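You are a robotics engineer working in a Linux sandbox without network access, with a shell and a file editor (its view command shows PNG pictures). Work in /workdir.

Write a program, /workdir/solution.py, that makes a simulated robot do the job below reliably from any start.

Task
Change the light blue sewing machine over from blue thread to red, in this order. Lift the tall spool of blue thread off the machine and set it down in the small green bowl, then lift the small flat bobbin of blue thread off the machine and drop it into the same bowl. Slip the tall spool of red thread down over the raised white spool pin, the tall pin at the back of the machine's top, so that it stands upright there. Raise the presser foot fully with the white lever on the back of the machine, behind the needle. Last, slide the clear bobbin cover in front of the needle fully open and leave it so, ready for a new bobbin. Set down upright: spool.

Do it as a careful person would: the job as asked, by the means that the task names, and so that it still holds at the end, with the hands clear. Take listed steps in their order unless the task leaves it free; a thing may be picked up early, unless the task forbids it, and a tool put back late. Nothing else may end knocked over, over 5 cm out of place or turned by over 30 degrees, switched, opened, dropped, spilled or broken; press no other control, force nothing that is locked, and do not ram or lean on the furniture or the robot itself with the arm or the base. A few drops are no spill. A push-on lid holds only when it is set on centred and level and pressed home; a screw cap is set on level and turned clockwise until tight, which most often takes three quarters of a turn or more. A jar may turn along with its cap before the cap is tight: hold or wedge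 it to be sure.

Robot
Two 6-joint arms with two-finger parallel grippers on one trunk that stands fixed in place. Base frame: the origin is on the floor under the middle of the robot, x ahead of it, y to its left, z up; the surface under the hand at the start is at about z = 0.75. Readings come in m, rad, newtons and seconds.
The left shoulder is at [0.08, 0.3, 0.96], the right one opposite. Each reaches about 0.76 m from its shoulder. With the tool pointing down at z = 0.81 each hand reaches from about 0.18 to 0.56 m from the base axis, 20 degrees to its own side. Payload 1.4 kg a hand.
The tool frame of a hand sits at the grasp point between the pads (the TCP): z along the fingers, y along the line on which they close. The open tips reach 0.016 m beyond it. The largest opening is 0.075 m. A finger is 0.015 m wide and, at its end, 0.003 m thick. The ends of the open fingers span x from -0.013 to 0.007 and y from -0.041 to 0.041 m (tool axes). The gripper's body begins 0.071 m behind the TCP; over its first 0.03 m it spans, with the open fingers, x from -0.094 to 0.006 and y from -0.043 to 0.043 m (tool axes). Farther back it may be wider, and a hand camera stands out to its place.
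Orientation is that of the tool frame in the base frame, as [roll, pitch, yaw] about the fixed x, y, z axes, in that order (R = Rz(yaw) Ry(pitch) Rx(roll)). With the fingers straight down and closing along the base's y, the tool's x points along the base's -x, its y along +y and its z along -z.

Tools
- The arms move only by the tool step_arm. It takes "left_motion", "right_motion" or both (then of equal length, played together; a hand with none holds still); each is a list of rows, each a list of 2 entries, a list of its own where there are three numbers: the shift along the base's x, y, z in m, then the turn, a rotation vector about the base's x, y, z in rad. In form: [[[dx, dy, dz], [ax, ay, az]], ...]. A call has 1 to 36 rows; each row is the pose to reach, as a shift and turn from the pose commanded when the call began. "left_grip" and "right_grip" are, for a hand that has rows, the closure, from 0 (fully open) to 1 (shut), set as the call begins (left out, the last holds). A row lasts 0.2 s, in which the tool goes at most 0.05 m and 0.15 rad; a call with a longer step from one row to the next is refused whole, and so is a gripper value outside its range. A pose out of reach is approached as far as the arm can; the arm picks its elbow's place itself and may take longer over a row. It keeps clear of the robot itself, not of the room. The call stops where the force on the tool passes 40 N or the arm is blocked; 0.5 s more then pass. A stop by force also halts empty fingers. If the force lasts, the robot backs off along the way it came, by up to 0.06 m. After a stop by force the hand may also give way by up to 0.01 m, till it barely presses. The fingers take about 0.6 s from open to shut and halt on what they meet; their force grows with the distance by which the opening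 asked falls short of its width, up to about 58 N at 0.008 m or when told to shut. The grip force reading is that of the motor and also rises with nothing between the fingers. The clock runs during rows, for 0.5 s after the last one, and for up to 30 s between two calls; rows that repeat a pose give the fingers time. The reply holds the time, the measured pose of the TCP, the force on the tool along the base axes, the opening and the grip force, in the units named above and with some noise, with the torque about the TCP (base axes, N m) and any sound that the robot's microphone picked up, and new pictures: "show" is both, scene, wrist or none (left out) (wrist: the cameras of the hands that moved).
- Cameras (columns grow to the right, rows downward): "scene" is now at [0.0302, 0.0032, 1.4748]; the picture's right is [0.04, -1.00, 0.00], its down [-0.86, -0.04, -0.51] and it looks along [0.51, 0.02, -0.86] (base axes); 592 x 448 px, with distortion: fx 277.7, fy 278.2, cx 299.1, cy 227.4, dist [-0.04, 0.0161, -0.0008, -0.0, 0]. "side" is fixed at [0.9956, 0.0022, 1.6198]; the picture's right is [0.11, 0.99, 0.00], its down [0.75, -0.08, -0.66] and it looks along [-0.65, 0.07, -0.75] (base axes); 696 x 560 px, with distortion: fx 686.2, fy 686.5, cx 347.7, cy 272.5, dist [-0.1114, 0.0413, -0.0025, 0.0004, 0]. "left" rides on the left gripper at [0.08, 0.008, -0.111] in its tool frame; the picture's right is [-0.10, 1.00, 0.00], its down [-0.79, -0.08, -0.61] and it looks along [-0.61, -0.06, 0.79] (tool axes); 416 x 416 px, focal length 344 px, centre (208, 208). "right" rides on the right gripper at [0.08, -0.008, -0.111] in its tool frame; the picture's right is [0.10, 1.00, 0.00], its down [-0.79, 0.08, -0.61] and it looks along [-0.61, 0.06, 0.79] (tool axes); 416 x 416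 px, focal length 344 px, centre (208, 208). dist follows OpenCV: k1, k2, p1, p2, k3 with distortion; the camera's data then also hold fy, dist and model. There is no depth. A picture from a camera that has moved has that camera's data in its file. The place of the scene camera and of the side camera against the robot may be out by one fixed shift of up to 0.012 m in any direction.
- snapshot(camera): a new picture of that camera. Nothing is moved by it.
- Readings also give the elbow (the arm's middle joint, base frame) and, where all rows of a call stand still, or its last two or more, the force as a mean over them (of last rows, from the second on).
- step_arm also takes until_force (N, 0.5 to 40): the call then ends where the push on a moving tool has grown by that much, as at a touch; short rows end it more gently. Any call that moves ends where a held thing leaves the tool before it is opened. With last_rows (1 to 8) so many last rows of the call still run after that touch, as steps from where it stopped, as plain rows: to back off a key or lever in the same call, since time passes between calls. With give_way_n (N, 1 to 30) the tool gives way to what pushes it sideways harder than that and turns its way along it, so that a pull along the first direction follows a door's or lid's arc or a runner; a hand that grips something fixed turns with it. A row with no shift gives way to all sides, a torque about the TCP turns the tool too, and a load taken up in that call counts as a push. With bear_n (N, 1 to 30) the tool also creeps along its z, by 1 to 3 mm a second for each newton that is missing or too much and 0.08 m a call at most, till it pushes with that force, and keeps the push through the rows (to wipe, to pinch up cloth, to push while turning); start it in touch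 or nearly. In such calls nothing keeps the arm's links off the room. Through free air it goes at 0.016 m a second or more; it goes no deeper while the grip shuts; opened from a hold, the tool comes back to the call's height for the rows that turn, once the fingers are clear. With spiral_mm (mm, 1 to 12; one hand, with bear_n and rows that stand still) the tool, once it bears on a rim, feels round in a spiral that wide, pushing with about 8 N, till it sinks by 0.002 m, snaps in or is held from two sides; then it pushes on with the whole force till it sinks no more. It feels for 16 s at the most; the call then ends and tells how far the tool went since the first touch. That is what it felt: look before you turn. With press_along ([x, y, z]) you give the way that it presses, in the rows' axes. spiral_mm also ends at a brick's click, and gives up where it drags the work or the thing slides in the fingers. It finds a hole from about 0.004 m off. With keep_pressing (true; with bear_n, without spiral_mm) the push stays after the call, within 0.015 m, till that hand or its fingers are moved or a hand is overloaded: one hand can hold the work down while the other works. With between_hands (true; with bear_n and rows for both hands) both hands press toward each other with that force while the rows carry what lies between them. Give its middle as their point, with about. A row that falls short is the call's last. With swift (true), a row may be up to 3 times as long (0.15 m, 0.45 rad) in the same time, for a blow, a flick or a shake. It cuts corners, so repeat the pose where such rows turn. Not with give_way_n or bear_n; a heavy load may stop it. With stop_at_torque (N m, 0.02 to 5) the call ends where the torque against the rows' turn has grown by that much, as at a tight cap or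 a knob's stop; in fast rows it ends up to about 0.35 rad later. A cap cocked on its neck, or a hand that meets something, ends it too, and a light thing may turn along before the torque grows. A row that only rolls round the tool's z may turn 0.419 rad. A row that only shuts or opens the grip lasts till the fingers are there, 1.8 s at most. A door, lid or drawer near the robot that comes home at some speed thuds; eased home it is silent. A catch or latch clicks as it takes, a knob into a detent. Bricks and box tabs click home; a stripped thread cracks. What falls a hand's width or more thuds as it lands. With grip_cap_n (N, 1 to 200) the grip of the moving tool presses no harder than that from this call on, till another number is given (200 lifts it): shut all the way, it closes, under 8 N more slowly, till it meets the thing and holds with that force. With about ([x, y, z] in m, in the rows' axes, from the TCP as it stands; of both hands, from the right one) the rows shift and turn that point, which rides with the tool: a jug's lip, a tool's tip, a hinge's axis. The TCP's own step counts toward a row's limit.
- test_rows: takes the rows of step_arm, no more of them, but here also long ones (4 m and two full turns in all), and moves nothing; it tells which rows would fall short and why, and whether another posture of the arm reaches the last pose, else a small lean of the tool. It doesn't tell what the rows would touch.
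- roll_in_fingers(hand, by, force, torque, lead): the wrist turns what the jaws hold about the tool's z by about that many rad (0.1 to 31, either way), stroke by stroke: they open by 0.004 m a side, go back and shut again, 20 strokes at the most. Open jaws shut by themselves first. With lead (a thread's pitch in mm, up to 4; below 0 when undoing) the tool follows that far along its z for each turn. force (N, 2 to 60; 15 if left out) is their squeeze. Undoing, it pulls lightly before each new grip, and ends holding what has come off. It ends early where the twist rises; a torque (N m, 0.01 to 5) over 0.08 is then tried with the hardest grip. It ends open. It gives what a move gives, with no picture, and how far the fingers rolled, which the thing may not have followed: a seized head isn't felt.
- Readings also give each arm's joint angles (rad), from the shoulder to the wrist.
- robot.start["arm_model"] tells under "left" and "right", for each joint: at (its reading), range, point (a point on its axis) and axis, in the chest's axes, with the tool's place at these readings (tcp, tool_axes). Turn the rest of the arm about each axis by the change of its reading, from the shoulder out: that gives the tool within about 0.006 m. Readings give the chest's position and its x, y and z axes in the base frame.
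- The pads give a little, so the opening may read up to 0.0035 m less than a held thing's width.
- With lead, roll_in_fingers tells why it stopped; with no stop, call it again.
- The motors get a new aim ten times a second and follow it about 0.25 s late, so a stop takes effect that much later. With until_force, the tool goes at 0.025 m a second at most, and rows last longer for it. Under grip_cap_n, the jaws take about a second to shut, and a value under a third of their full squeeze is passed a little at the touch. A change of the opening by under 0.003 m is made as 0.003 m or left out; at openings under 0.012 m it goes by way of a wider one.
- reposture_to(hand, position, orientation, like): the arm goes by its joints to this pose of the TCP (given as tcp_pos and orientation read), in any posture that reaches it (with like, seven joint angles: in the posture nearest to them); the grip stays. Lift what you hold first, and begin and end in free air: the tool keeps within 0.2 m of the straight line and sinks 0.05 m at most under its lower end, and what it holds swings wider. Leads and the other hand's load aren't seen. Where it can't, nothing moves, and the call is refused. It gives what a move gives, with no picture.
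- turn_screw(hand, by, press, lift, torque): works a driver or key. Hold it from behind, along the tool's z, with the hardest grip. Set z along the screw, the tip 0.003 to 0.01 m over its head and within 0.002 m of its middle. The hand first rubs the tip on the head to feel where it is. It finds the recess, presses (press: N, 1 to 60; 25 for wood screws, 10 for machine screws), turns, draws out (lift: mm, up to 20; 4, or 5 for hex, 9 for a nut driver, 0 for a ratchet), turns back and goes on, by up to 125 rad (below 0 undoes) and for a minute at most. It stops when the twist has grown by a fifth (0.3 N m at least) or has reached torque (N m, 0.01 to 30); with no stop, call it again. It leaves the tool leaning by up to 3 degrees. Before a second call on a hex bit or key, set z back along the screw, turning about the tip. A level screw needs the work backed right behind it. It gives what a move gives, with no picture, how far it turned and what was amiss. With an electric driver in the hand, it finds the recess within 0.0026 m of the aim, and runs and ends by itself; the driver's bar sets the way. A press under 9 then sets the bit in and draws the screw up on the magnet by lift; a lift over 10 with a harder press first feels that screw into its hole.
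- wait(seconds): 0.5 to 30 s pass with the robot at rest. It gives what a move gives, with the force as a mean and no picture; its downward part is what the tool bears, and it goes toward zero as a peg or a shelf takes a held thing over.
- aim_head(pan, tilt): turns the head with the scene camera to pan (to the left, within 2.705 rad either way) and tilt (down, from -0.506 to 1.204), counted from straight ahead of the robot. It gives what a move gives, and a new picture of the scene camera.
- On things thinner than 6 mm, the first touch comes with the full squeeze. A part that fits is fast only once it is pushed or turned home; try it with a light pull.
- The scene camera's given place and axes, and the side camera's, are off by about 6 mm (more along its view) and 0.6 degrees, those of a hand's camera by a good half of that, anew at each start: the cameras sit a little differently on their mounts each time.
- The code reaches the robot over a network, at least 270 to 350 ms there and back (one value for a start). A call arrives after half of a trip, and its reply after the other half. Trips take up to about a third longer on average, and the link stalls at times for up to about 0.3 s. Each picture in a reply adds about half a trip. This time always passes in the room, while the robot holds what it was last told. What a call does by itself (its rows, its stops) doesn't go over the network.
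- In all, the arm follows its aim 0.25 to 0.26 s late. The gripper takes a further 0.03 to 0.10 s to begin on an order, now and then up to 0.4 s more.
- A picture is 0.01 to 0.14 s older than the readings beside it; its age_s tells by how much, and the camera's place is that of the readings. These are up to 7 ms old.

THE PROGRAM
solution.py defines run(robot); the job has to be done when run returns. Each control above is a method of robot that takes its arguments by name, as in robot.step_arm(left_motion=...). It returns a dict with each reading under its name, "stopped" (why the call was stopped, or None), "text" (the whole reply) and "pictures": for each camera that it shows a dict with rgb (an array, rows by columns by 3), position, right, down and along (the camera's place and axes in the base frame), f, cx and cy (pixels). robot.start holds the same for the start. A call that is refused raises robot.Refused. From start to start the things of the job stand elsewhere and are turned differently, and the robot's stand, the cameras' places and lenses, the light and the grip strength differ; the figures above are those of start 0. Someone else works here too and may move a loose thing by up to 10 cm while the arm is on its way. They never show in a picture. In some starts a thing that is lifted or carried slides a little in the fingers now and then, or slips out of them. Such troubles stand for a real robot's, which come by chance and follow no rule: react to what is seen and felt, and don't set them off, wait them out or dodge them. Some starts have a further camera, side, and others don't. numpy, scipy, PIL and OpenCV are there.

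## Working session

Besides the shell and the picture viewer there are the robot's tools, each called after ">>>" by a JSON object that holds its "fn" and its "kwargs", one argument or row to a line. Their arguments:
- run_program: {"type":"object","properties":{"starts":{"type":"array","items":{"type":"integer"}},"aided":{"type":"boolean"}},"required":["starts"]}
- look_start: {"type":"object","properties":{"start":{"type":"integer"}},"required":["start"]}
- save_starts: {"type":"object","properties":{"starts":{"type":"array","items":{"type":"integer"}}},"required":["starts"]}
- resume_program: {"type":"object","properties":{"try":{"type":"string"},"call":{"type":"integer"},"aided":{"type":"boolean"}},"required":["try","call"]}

Start 0 reads:
time: 0.0
left_tcp_pos: [0.3975, 0.2994, 0.8858]
left_orientation: [3.136, 0.002, 3.133]
left_contact_force: [-1.2, -0.1, -0.1]
left_moment: [0.0, 0.02, 0.0]
left_finger_gap: 0.0751
left_grasp_force: 0.0
left_joint angles: [0.003, 0.464, 0.0, 1.627, 1.047, 1.576, -0.005]
left_elbow: [0.1979, 0.299, 1.196]
right_tcp_pos: [0.3962, -0.3024, 0.8845]
right_orientation: [-3.136, -0.002, -3.14]
right_contact_force: [-0.2, -1.0, 0.4]
right_moment: [0.02, -0.02, 0.01]
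right_finger_gap: 0.0751
right_grasp_force: 0.1
right_joint angles: [-0.003, 0.466, 0.0, 1.63, 1.047, 1.576, -0.005]
right_elbow: [0.199, -0.3009, 1.1961]
chest position: [0.0, 0.0, 0.9599]
chest axes: [[1.0, 0.0, 0.0], [0.0, 1.0, 0.0], [0.0, 0.0, 1.0]]
head pan, tilt: [0.042, 1.038]
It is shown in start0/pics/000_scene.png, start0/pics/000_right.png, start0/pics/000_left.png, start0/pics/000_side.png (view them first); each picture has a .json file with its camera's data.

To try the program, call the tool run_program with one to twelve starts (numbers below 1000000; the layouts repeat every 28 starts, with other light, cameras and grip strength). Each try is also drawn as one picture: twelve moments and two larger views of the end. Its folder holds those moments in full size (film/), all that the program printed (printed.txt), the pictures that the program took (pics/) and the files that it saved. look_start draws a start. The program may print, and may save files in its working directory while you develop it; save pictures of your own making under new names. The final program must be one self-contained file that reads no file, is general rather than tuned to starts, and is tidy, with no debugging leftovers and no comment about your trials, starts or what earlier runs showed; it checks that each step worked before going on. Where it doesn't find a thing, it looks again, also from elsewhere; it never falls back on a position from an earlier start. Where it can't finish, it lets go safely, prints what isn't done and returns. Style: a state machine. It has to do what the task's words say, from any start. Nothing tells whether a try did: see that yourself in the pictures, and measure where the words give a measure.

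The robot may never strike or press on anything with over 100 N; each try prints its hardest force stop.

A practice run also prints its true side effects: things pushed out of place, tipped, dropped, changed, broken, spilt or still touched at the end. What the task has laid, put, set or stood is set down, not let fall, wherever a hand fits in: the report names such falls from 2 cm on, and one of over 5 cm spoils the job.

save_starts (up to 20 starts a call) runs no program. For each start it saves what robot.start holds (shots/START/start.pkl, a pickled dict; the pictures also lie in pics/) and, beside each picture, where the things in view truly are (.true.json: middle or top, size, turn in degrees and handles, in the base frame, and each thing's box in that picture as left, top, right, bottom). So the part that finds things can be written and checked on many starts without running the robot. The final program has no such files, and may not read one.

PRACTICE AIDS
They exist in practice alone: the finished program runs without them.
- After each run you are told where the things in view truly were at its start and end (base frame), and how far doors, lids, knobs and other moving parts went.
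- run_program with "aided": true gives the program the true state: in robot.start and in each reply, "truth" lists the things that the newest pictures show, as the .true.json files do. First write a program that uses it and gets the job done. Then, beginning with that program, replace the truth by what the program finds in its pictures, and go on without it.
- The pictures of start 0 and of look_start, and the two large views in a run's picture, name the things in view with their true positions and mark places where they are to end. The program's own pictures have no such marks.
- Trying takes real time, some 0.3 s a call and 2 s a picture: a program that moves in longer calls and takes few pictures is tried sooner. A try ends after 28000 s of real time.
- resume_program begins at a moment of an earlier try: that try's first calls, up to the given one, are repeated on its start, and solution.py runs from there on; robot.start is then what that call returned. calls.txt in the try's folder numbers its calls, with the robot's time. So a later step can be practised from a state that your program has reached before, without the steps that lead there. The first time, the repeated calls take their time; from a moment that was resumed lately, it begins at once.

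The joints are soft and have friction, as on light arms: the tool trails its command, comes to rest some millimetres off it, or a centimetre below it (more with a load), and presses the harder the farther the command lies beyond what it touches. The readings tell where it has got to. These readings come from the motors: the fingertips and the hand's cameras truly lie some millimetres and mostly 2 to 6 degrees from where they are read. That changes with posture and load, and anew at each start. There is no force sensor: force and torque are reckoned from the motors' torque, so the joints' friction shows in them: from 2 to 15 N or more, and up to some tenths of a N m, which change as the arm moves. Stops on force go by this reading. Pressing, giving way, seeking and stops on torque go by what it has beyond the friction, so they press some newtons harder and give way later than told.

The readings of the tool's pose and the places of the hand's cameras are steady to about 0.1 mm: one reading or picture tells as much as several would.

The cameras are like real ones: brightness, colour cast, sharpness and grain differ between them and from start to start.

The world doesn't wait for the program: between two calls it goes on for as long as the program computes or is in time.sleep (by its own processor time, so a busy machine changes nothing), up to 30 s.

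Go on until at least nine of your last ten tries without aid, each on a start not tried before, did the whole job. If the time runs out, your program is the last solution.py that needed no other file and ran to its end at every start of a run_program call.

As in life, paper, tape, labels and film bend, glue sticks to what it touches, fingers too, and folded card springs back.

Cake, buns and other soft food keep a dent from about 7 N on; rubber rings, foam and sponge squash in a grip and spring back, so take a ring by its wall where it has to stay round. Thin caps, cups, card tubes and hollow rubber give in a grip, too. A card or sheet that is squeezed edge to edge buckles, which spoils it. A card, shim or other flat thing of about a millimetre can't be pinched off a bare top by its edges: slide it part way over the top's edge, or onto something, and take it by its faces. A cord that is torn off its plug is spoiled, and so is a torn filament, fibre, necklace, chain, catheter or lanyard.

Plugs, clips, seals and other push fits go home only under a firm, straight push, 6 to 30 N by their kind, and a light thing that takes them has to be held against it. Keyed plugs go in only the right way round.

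```bash
cd /workdir; ls -laR . | head -50; cat start0/pics/*.json; nproc; free -g; python3 -c "import cv2, scipy, numpy; print(cv2.__version__, scipy.__version__, numpy.__version__)"; pip list 2>/dev/null
```

```text
.:
total 16
drwxr-xr-x  4 agent agent 4096 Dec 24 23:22 .
drwxr-xr-x 22 root  root  4096 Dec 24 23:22 ..
drwxr-xr-x  2 agent agent 4096 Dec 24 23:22 pics
drwxr-xr-x  3 agent agent 4096 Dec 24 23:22 start0

./pics:
total 8
drwxr-xr-x 2 agent agent 4096 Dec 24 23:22 .
drwxr-xr-x 4 agent agent 4096 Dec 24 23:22 ..

./start0:
total 12
drwxr-xr-x 3 agent agent 4096 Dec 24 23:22 .
drwxr-xr-x 4 agent agent 4096 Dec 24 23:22 ..
drwxr-xr-x 2 agent agent 4096 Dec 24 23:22 pics

./start0/pics:
total 1344
drwxr-xr-x 2 agent agent   4096 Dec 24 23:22 .
drwxr-xr-x 3 agent agent   4096 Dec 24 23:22 ..
-rw-r--r-- 1 agent agent    197 Jan  1  1970 000_left.json
-rw-r--r-- 1 agent agent 208797 Jan  1  1970 000_left.png
-rw-r--r-- 1 agent agent    199 Jan  1  1970 000_right.json
-rw-r--r-- 1 agent agent 253416 Jan  1  1970 000_right.png
-rw-r--r-- 1 agent agent    273 Jan  1  1970 000_scene.json
-rw-r--r-- 1 agent agent 374744 Jan  1  1970 000_scene.png
-rw-r--r-- 1 agent agent    274 Jan  1  1970 000_side.json
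-rw-r--r-- 1 agent agent 508346 Jan  1  1970 000_side.png
{"position": [0.3166, 0.308, 0.9969], "right": [0.1071, 0.9942, 0.0054], "down": [0.7847, -0.0878, 0.6135], "along": [0.6105, -0.0616, -0.7896], "f": 343.8, "cx": 208.0, "cy": 208.0, "age_s": 0.14}{"position": [0.3162, -0.3105, 0.9942], "right": [-0.0981, 0.9952, -0.0053], "down": [0.7882, 0.081, 0.6101], "along": [0.6076, 0.0557, -0.7923], "f": 343.8, "cx": 208.0, "cy": 208.0, "age_s": 0.139}{"position": [0.0302, 0.0032, 1.4748], "right": [0.0421, -0.9991, 0.0], "down": [-0.8609, -0.0362, -0.5076], "along": [0.5071, 0.0214, -0.8616], "f": 277.7, "cx": 299.1, "cy": 227.4, "fy": 278.2, "dist": [-0.04, 0.0161, -0.0008, -0.0, 0], "model": "radial", "age_s": 0.119}{"position": [0.9956, 0.0022, 1.6198], "right": [0.1092, 0.994, 0.0], "down": [0.7502, -0.0824, -0.656], "along": [-0.6521, 0.0716, -0.7547], "f": 686.2, "cx": 347.7, "cy": 272.5, "fy": 686.5, "dist": [-0.1114, 0.0413, -0.0025, 0.0004, 0], "model": "radial", "age_s": 0.122}2
               total        used        free      shared  buff/cache   available
Mem:               3           0           3           0           0           3
Swap:              0           0           0
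4.12.0 1.16.1 2.3.5
```

View /workdir/start0/pics/000_scene.png

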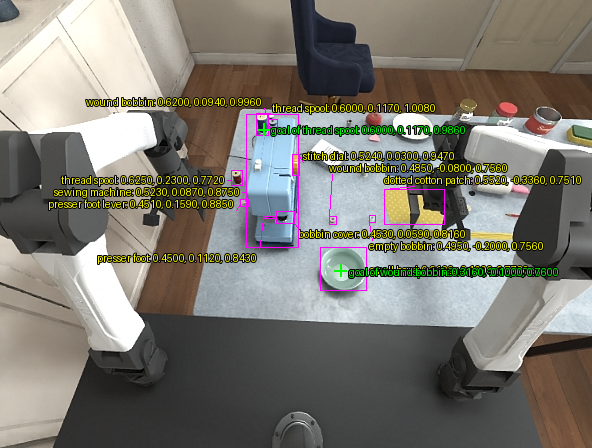

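View /workdir/start0/pics/000_side.png

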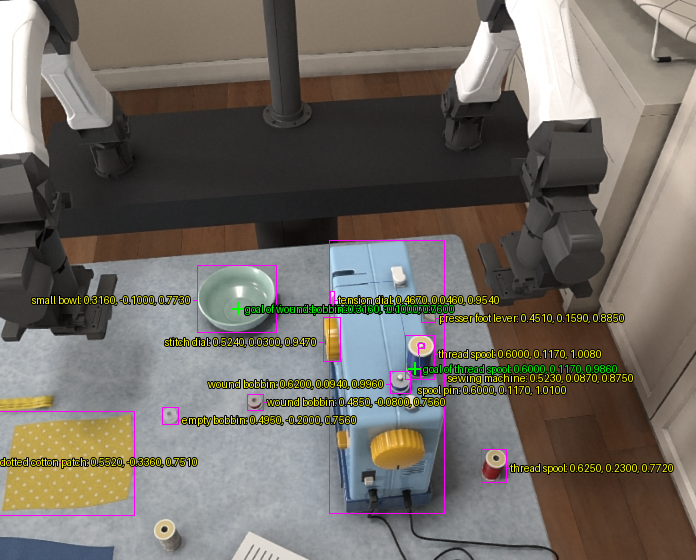

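View /workdir/start0/pics/000_left.png

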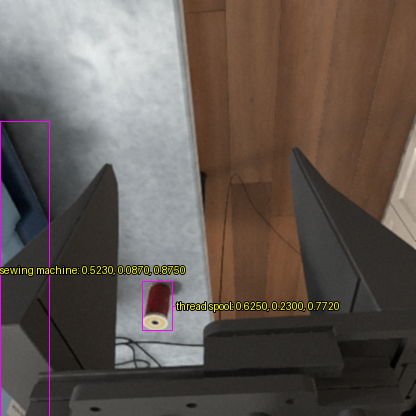

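View /workdir/start0/pics/000_right.png

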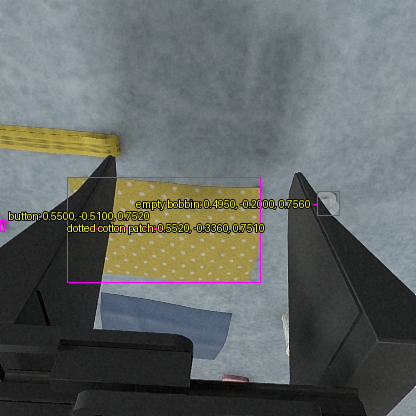

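>>> {"fn": "save_starts", "kwargs": {
  "starts": [0,1,2,3,4,5,6,7,8,9,10,11,12,13,14,15,16,17,18,19]
}}

```text
shots/0: start.pkl, pics/000_scene.true.json, pics/000_right.true.json, pics/000_left.true.json, pics/000_side.true.json
shots/1: start.pkl, pics/000_scene.true.json, pics/000_right.true.json, pics/000_left.true.json, pics/000_side.true.json
shots/2: start.pkl, pics/000_scene.true.json, pics/000_right.true.json, pics/000_left.true.json, pics/000_side.true.json
shots/3: start.pkl, pics/000_scene.true.json, pics/000_right.true.json, pics/000_left.true.json, pics/000_side.true.json
shots/4: start.pkl, pics/000_scene.true.json, pics/000_right.true.json, pics/000_left.true.json, pics/000_side.true.json
shots/5: start.pkl, pics/000_scene.true.json, pics/000_right.true.json, pics/000_left.true.json, pics/000_side.true.json
shots/6: start.pkl, pics/000_scene.true.json, pics/000_right.true.json, pics/000_left.true.json, pics/000_side.true.json
shots/7: start.pkl, pics/000_scene.true.json, pics/000_right.true.json, pics/000_left.true.json, pics/000_side.true.json
shots/8: start.pkl, pics/000_scene.true.json, pics/000_right.true.json, pics/000_left.true.json, pics/000_side.true.json
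shots/9: start.pkl, pics/000_scene.true.json, pics/000_right.true.json, pics/000_left.true.json, pics/000_side.true.json
shots/10: start.pkl, pics/000_scene.true.json, pics/000_right.true.json, pics/000_left.true.json, pics/000_side.true.json
shots/11: start.pkl, pics/000_scene.true.json, pics/000_right.true.json, pics/000_left.true.json, pics/000_side.true.json
shots/12: start.pkl, pics/000_scene.true.json, pics/000_right.true.json, pics/000_left.true.json, pics/000_side.true.json
shots/13: start.pkl, pics/000_scene.true.json, pics/000_right.true.json, pics/000_left.true.json, pics/000_side.true.json
shots/14: start.pkl, pics/000_scene.true.json, pics/000_right.true.json, pics/000_left.true.json, pics/000_side.true.json
shots/15: start.pkl, pics/000_scene.true.json, pics/000_right.true.json, pics/000_left.true.json, pics/000_side.true.json
shots/16: start.pkl, pics/000_scene.true.json, pics/000_right.true.json, pics/000_left.true.json, pics/000_side.true.json
shots/17: start.pkl, pics/000_scene.true.json, pics/000_right.true.json, pics/000_left.true.json, pics/000_side.true.json
shots/18: start.pkl, pics/000_scene.true.json, pics/000_right.true.json, pics/000_left.true.json, pics/000_side.true.json
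shots/19: start.pkl, pics/000_scene.true.json, pics/000_right.true.json, pics/000_left.true.json, pics/000_side.true.json
```

```bash
cd /workdir; ls -R shots | head -40; cat shots/0/pics/*scene*.true.json; echo; cat shots/0/pics/*side*.true.json
```

```text
shots:
0
1
10
11
12
13
14
15
16
17
18
19
2
3
4
5
6
7
8
9

shots/0:
pics
start.pkl

shots/0/pics:
000_left.json
000_left.png
000_left.true.json
000_right.json
000_right.png
000_right.true.json
000_scene.json
000_scene.png
000_scene.true.json
000_side.json
000_side.png
000_side.true.json

{"time_s": 0.0, "things": [{"name": "thread spool", "centre": [0.6, 0.117, 1.008], "size": [0.026, 0.026, 0.044], "yaw": 0.0, "tilt": 0, "foot_top_z": [0.986, 1.03], "box": [256, 113, 268, 135]}, {"name": "small bowl", "centre": [0.316, -0.1, 0.773], "size": [0.12, 0.117, 0.046], "yaw": 160.0, "tilt": 0, "foot_top_z": [0.75, 0.796], "box": [320, 247, 366, 290]}, {"name": "wound bobbin", "centre": [0.62, 0.094, 0.996], "size": [0.02, 0.02, 0.012], "yaw": 0.0, "tilt": 0, "foot_top_z": [0.99, 1.001], "box": [268, 119, 277, 127]}, {"name": "thread spool", "centre": [0.625, 0.23, 0.772], "size": [0.026, 0.026, 0.044], "yaw": -126.0, "tilt": 0, "foot_top_z": [0.75, 0.794], "box": [231, 170, 242, 185]}, {"name": "spool pin seat", "top": [0.6, 0.117, 0.986], "size": [0.03, 0.03], "yaw": 0.0}, {"name": "presser foot lever", "centre": [0.451, 0.159, 0.885], "handles": [[0.451, 0.165, 0.88]], "moves": "turns", "axis": [1.0, 0.0, 0.0], "pivot": [0.451, 0.133, 0.9], "now": -0.0, "shut_open": [0.0, 55.0], "box": [240, 199, 248, 206]}, {"name": "bobbin cover", "centre": [0.453, 0.059, 0.816], "handles": [[0.453, 0.043, 0.817]], "moves": "slides", "axis": [0.0, -1.0, 0.0], "now": 0.0, "shut_open": [0.0, 0.034], "box": [276, 211, 294, 223]}, {"name":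 "empty bobbin", "centre": [0.495, -0.2, 0.756], "size": [0.02, 0.02, 0.012], "yaw": 0.0, "tilt": 0, "foot_top_z": [0.75, 0.762], "box": [369, 215, 375, 222]}, {"name": "presser foot", "centre": [0.45, 0.112, 0.843], "moves": "slides", "axis": [0.0, 0.0, 1.0], "now": -0.0, "shut_open": [0.0, 0.008], "box": [263, 216, 275, 218]}, {"name": "dotted cotton patch", "centre": [0.552, -0.336, 0.751], "corners": [[0.612, -0.251, 0.751], [0.485, -0.258, 0.752], [0.489, -0.424, 0.751], [0.617, -0.418, 0.751]], "top_z": 0.752, "own_corners": [[0.489, -0.424, 0.751], [0.617, -0.418, 0.751], [0.612, -0.251, 0.751], [0.485, -0.258, 0.752]], "lies_open": 1.0, "box": [384, 189, 444, 224]}, {"name": "sewing machine", "centre": [0.523, 0.087, 0.875], "size": [0.272, 0.109, 0.251], "yaw": 0.0, "tilt": 0, "foot_top_z": [0.75, 1.001], "box": [246, 114, 298, 247]}, {"name": "tension dial", "centre": [0.467, 0.046, 0.954], "handles": [[0.467, 0.034, 0.954]], "moves": "turns", "axis": [1.0, 0.0, 0.0], "pivot": [0.467, 0.046, 0.954], "now": 80.0, "shut_open": [0.0, 160.0]}, {"name": "wound bobbin", "centre": [0.485, -0.08, 0.756], "size": [0.02, 0.02, 0.012], "yaw": 0.0, "tilt": 0, "foot_top_z": [0.75, 0.762], "box": [329, 216, 336, 224]}, {"name": "button", "centre": [0.55, -0.51, 0.752], "size": [0.022, 0.021, 0.004], "yaw": 160.0, "tilt": 0, "foot_top_z": [0.75, 0.754]}, {"name": "spool pin", "centre": [0.6, 0.117, 1.01], "handles": [[0.6, 0.117, 1.026]], "moves": "slides", "axis": [0.0, 0.0, 1.0], "now": 0.032, "shut_open": [0.0, 0.032]}, {"name": "stitch dial", "centre": [0.524, 0.03, 0.947], "handles": [[0.524, 0.029, 0.947]], "moves": "turns", "axis": [0.0, 1.0, 0.0], "pivot": [0.524, 0.035, 0.947], "now": 40.0, "shut_open": [0.0, 280.0], "box": [292, 154, 299, 175]}]}
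{"time_s": 0.0, "things": [{"name": "thread spool", "centre": [0.6, 0.117, 1.008], "size": [0.026, 0.026, 0.044], "yaw": 0.0, "tilt": 0, "foot_top_z": [0.986, 1.03], "box": [405, 335, 434, 379]}, {"name": "small bowl", "centre": [0.316, -0.1, 0.773], "size": [0.12, 0.117, 0.046], "yaw": 160.0, "tilt": 0, "foot_top_z": [0.75, 0.796], "box": [197, 265, 276, 332]}, {"name": "wound bobbin", "centre": [0.62, 0.094, 0.996], "size": [0.02, 0.02, 0.012], "yaw": 0.0, "tilt": 0, "foot_top_z": [0.99, 1.001], "box": [390, 371, 410, 393]}, {"name": "thread spool", "centre": [0.625, 0.23, 0.772], "size": [0.026, 0.026, 0.044], "yaw": -126.0, "tilt": 0, "foot_top_z": [0.75, 0.794], "box": [481, 449, 506, 482]}, {"name": "spool pin seat", "top": [0.6, 0.117, 0.986], "size": [0.03, 0.03], "yaw": 0.0}, {"name": "presser foot lever", "centre": [0.451, 0.159, 0.885], "handles": [[0.451, 0.165, 0.88]], "moves": "turns", "axis": [1.0, 0.0, 0.0], "pivot": [0.451, 0.133, 0.9], "now": -0.0, "shut_open": [0.0, 55.0], "box": [421, 309, 435, 322]}, {"name": "bobbin cover", "centre": [0.453, 0.059, 0.816], "handles": [[0.453, 0.043, 0.817]], "moves": "slides", "axis": [0.0, -1.0, 0.0], "now": 0.0, "shut_open": [0.0, 0.034]}, {"name": "empty bobbin", "centre": [0.495, -0.2, 0.756], "size": [0.02, 0.02, 0.012], "yaw": 0.0, "tilt": 0, "foot_top_z": [0.75, 0.762], "box": [162, 407, 178, 424]}, {"name": "presser foot", "centre": [0.45, 0.112, 0.843], "moves": "slides", "axis": [0.0, 0.0, 1.0], "now": -0.0, "shut_open": [0.0, 0.008]}, {"name": "dotted cotton patch", "centre": [0.552, -0.336, 0.751], "corners": [[0.612, -0.251, 0.751], [0.485, -0.258, 0.752], [0.489, -0.424, 0.751], [0.617, -0.418, 0.751]], "top_z": 0.752, "own_corners": [[0.489, -0.424, 0.751], [0.617, -0.418, 0.751], [0.612, -0.251, 0.751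], [0.485, -0.258, 0.752]], "lies_open": 1.0, "box": [-1, 411, 134, 515]}, {"name": "sewing machine", "centre": [0.523, 0.087, 0.875], "size": [0.272, 0.109, 0.251], "yaw": 0.0, "tilt": 0, "foot_top_z": [0.75, 1.001], "box": [329, 240, 444, 513]}, {"name": "tension dial", "centre": [0.467, 0.046, 0.954], "handles": [[0.467, 0.034, 0.954]], "moves": "turns", "axis": [1.0, 0.0, 0.0], "pivot": [0.467, 0.046, 0.954], "now": 80.0, "shut_open": [0.0, 160.0], "box": [330, 291, 334, 305]}, {"name": "wound bobbin", "centre": [0.485, -0.08, 0.756], "size": [0.02, 0.02, 0.012], "yaw": 0.0, "tilt": 0, "foot_top_z": [0.75, 0.762], "box": [247, 394, 263, 410]}, {"name": "button", "centre": [0.55, -0.51, 0.752], "size": [0.022, 0.021, 0.004], "yaw": 160.0, "tilt": 0, "foot_top_z": [0.75, 0.754]}, {"name": "spool pin", "centre": [0.6, 0.117, 1.01], "handles": [[0.6, 0.117, 1.026]], "moves": "slides", "axis": [0.0, 0.0, 1.0], "now": 0.032, "shut_open": [0.0, 0.032], "box": [418, 343, 424, 348]}, {"name": "stitch dial", "centre": [0.524, 0.03, 0.947], "handles": [[0.524, 0.029, 0.947]], "moves": "turns", "axis": [0.0, 1.0, 0.0], "pivot": [0.524, 0.035, 0.947], "now": 40.0, "shut_open": [0.0, 280.0], "box": [323, 317, 340, 361]}]}
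```

>>> {"fn": "save_starts", "kwargs": {
  "starts": [20,21,22,23,24,25,26,27,28,29,30,31,32,33,34,35,36,37,38,39]
}}

```text
shots/20: start.pkl, pics/000_scene.true.json, pics/000_right.true.json, pics/000_left.true.json, pics/000_side.true.json
shots/21: start.pkl, pics/000_scene.true.json, pics/000_right.true.json, pics/000_left.true.json, pics/000_side.true.json
shots/22: start.pkl, pics/000_scene.true.json, pics/000_right.true.json, pics/000_left.true.json, pics/000_side.true.json
shots/23: start.pkl, pics/000_scene.true.json, pics/000_right.true.json, pics/000_left.true.json, pics/000_side.true.json
shots/24: start.pkl, pics/000_scene.true.json, pics/000_right.true.json, pics/000_left.true.json, pics/000_side.true.json
shots/25: start.pkl, pics/000_scene.true.json, pics/000_right.true.json, pics/000_left.true.json, pics/000_side.true.json
shots/26: start.pkl, pics/000_scene.true.json, pics/000_right.true.json, pics/000_left.true.json, pics/000_side.true.json
shots/27: start.pkl, pics/000_scene.true.json, pics/000_right.true.json, pics/000_left.true.json, pics/000_side.true.json
shots/28: start.pkl, pics/000_scene.true.json, pics/000_right.true.json, pics/000_left.true.json, pics/000_side.true.json
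shots/29: start.pkl, pics/000_scene.true.json, pics/000_right.true.json, pics/000_left.true.json, pics/000_side.true.json
shots/30: start.pkl, pics/000_scene.true.json, pics/000_right.true.json, pics/000_left.true.json, pics/000_side.true.json
shots/31: start.pkl, pics/000_scene.true.json, pics/000_right.true.json, pics/000_left.true.json, pics/000_side.true.json
shots/32: start.pkl, pics/000_scene.true.json, pics/000_right.true.json, pics/000_left.true.json, pics/000_side.true.json
shots/33: start.pkl, pics/000_scene.true.json, pics/000_right.true.json, pics/000_left.true.json, pics/000_side.true.json
shots/34: start.pkl, pics/000_scene.true.json, pics/000_right.true.json, pics/000_left.true.json, pics/000_side.true.json
shots/35: start.pkl, pics/000_scene.true.json, pics/000_right.true.json, pics/000_left.true.json, pics/000_side.true.json
shots/36: start.pkl, pics/000_scene.true.json, pics/000_right.true.json, pics/000_left.true.json, pics/000_side.true.json
shots/37: start.pkl, pics/000_scene.true.json, pics/000_right.true.json, pics/000_left.true.json, pics/000_side.true.json
shots/38: start.pkl, pics/000_scene.true.json, pics/000_right.true.json, pics/000_left.true.json, pics/000_side.true.json
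shots/39: start.pkl, pics/000_scene.true.json, pics/000_right.true.json, pics/000_left.true.json, pics/000_side.true.json
```

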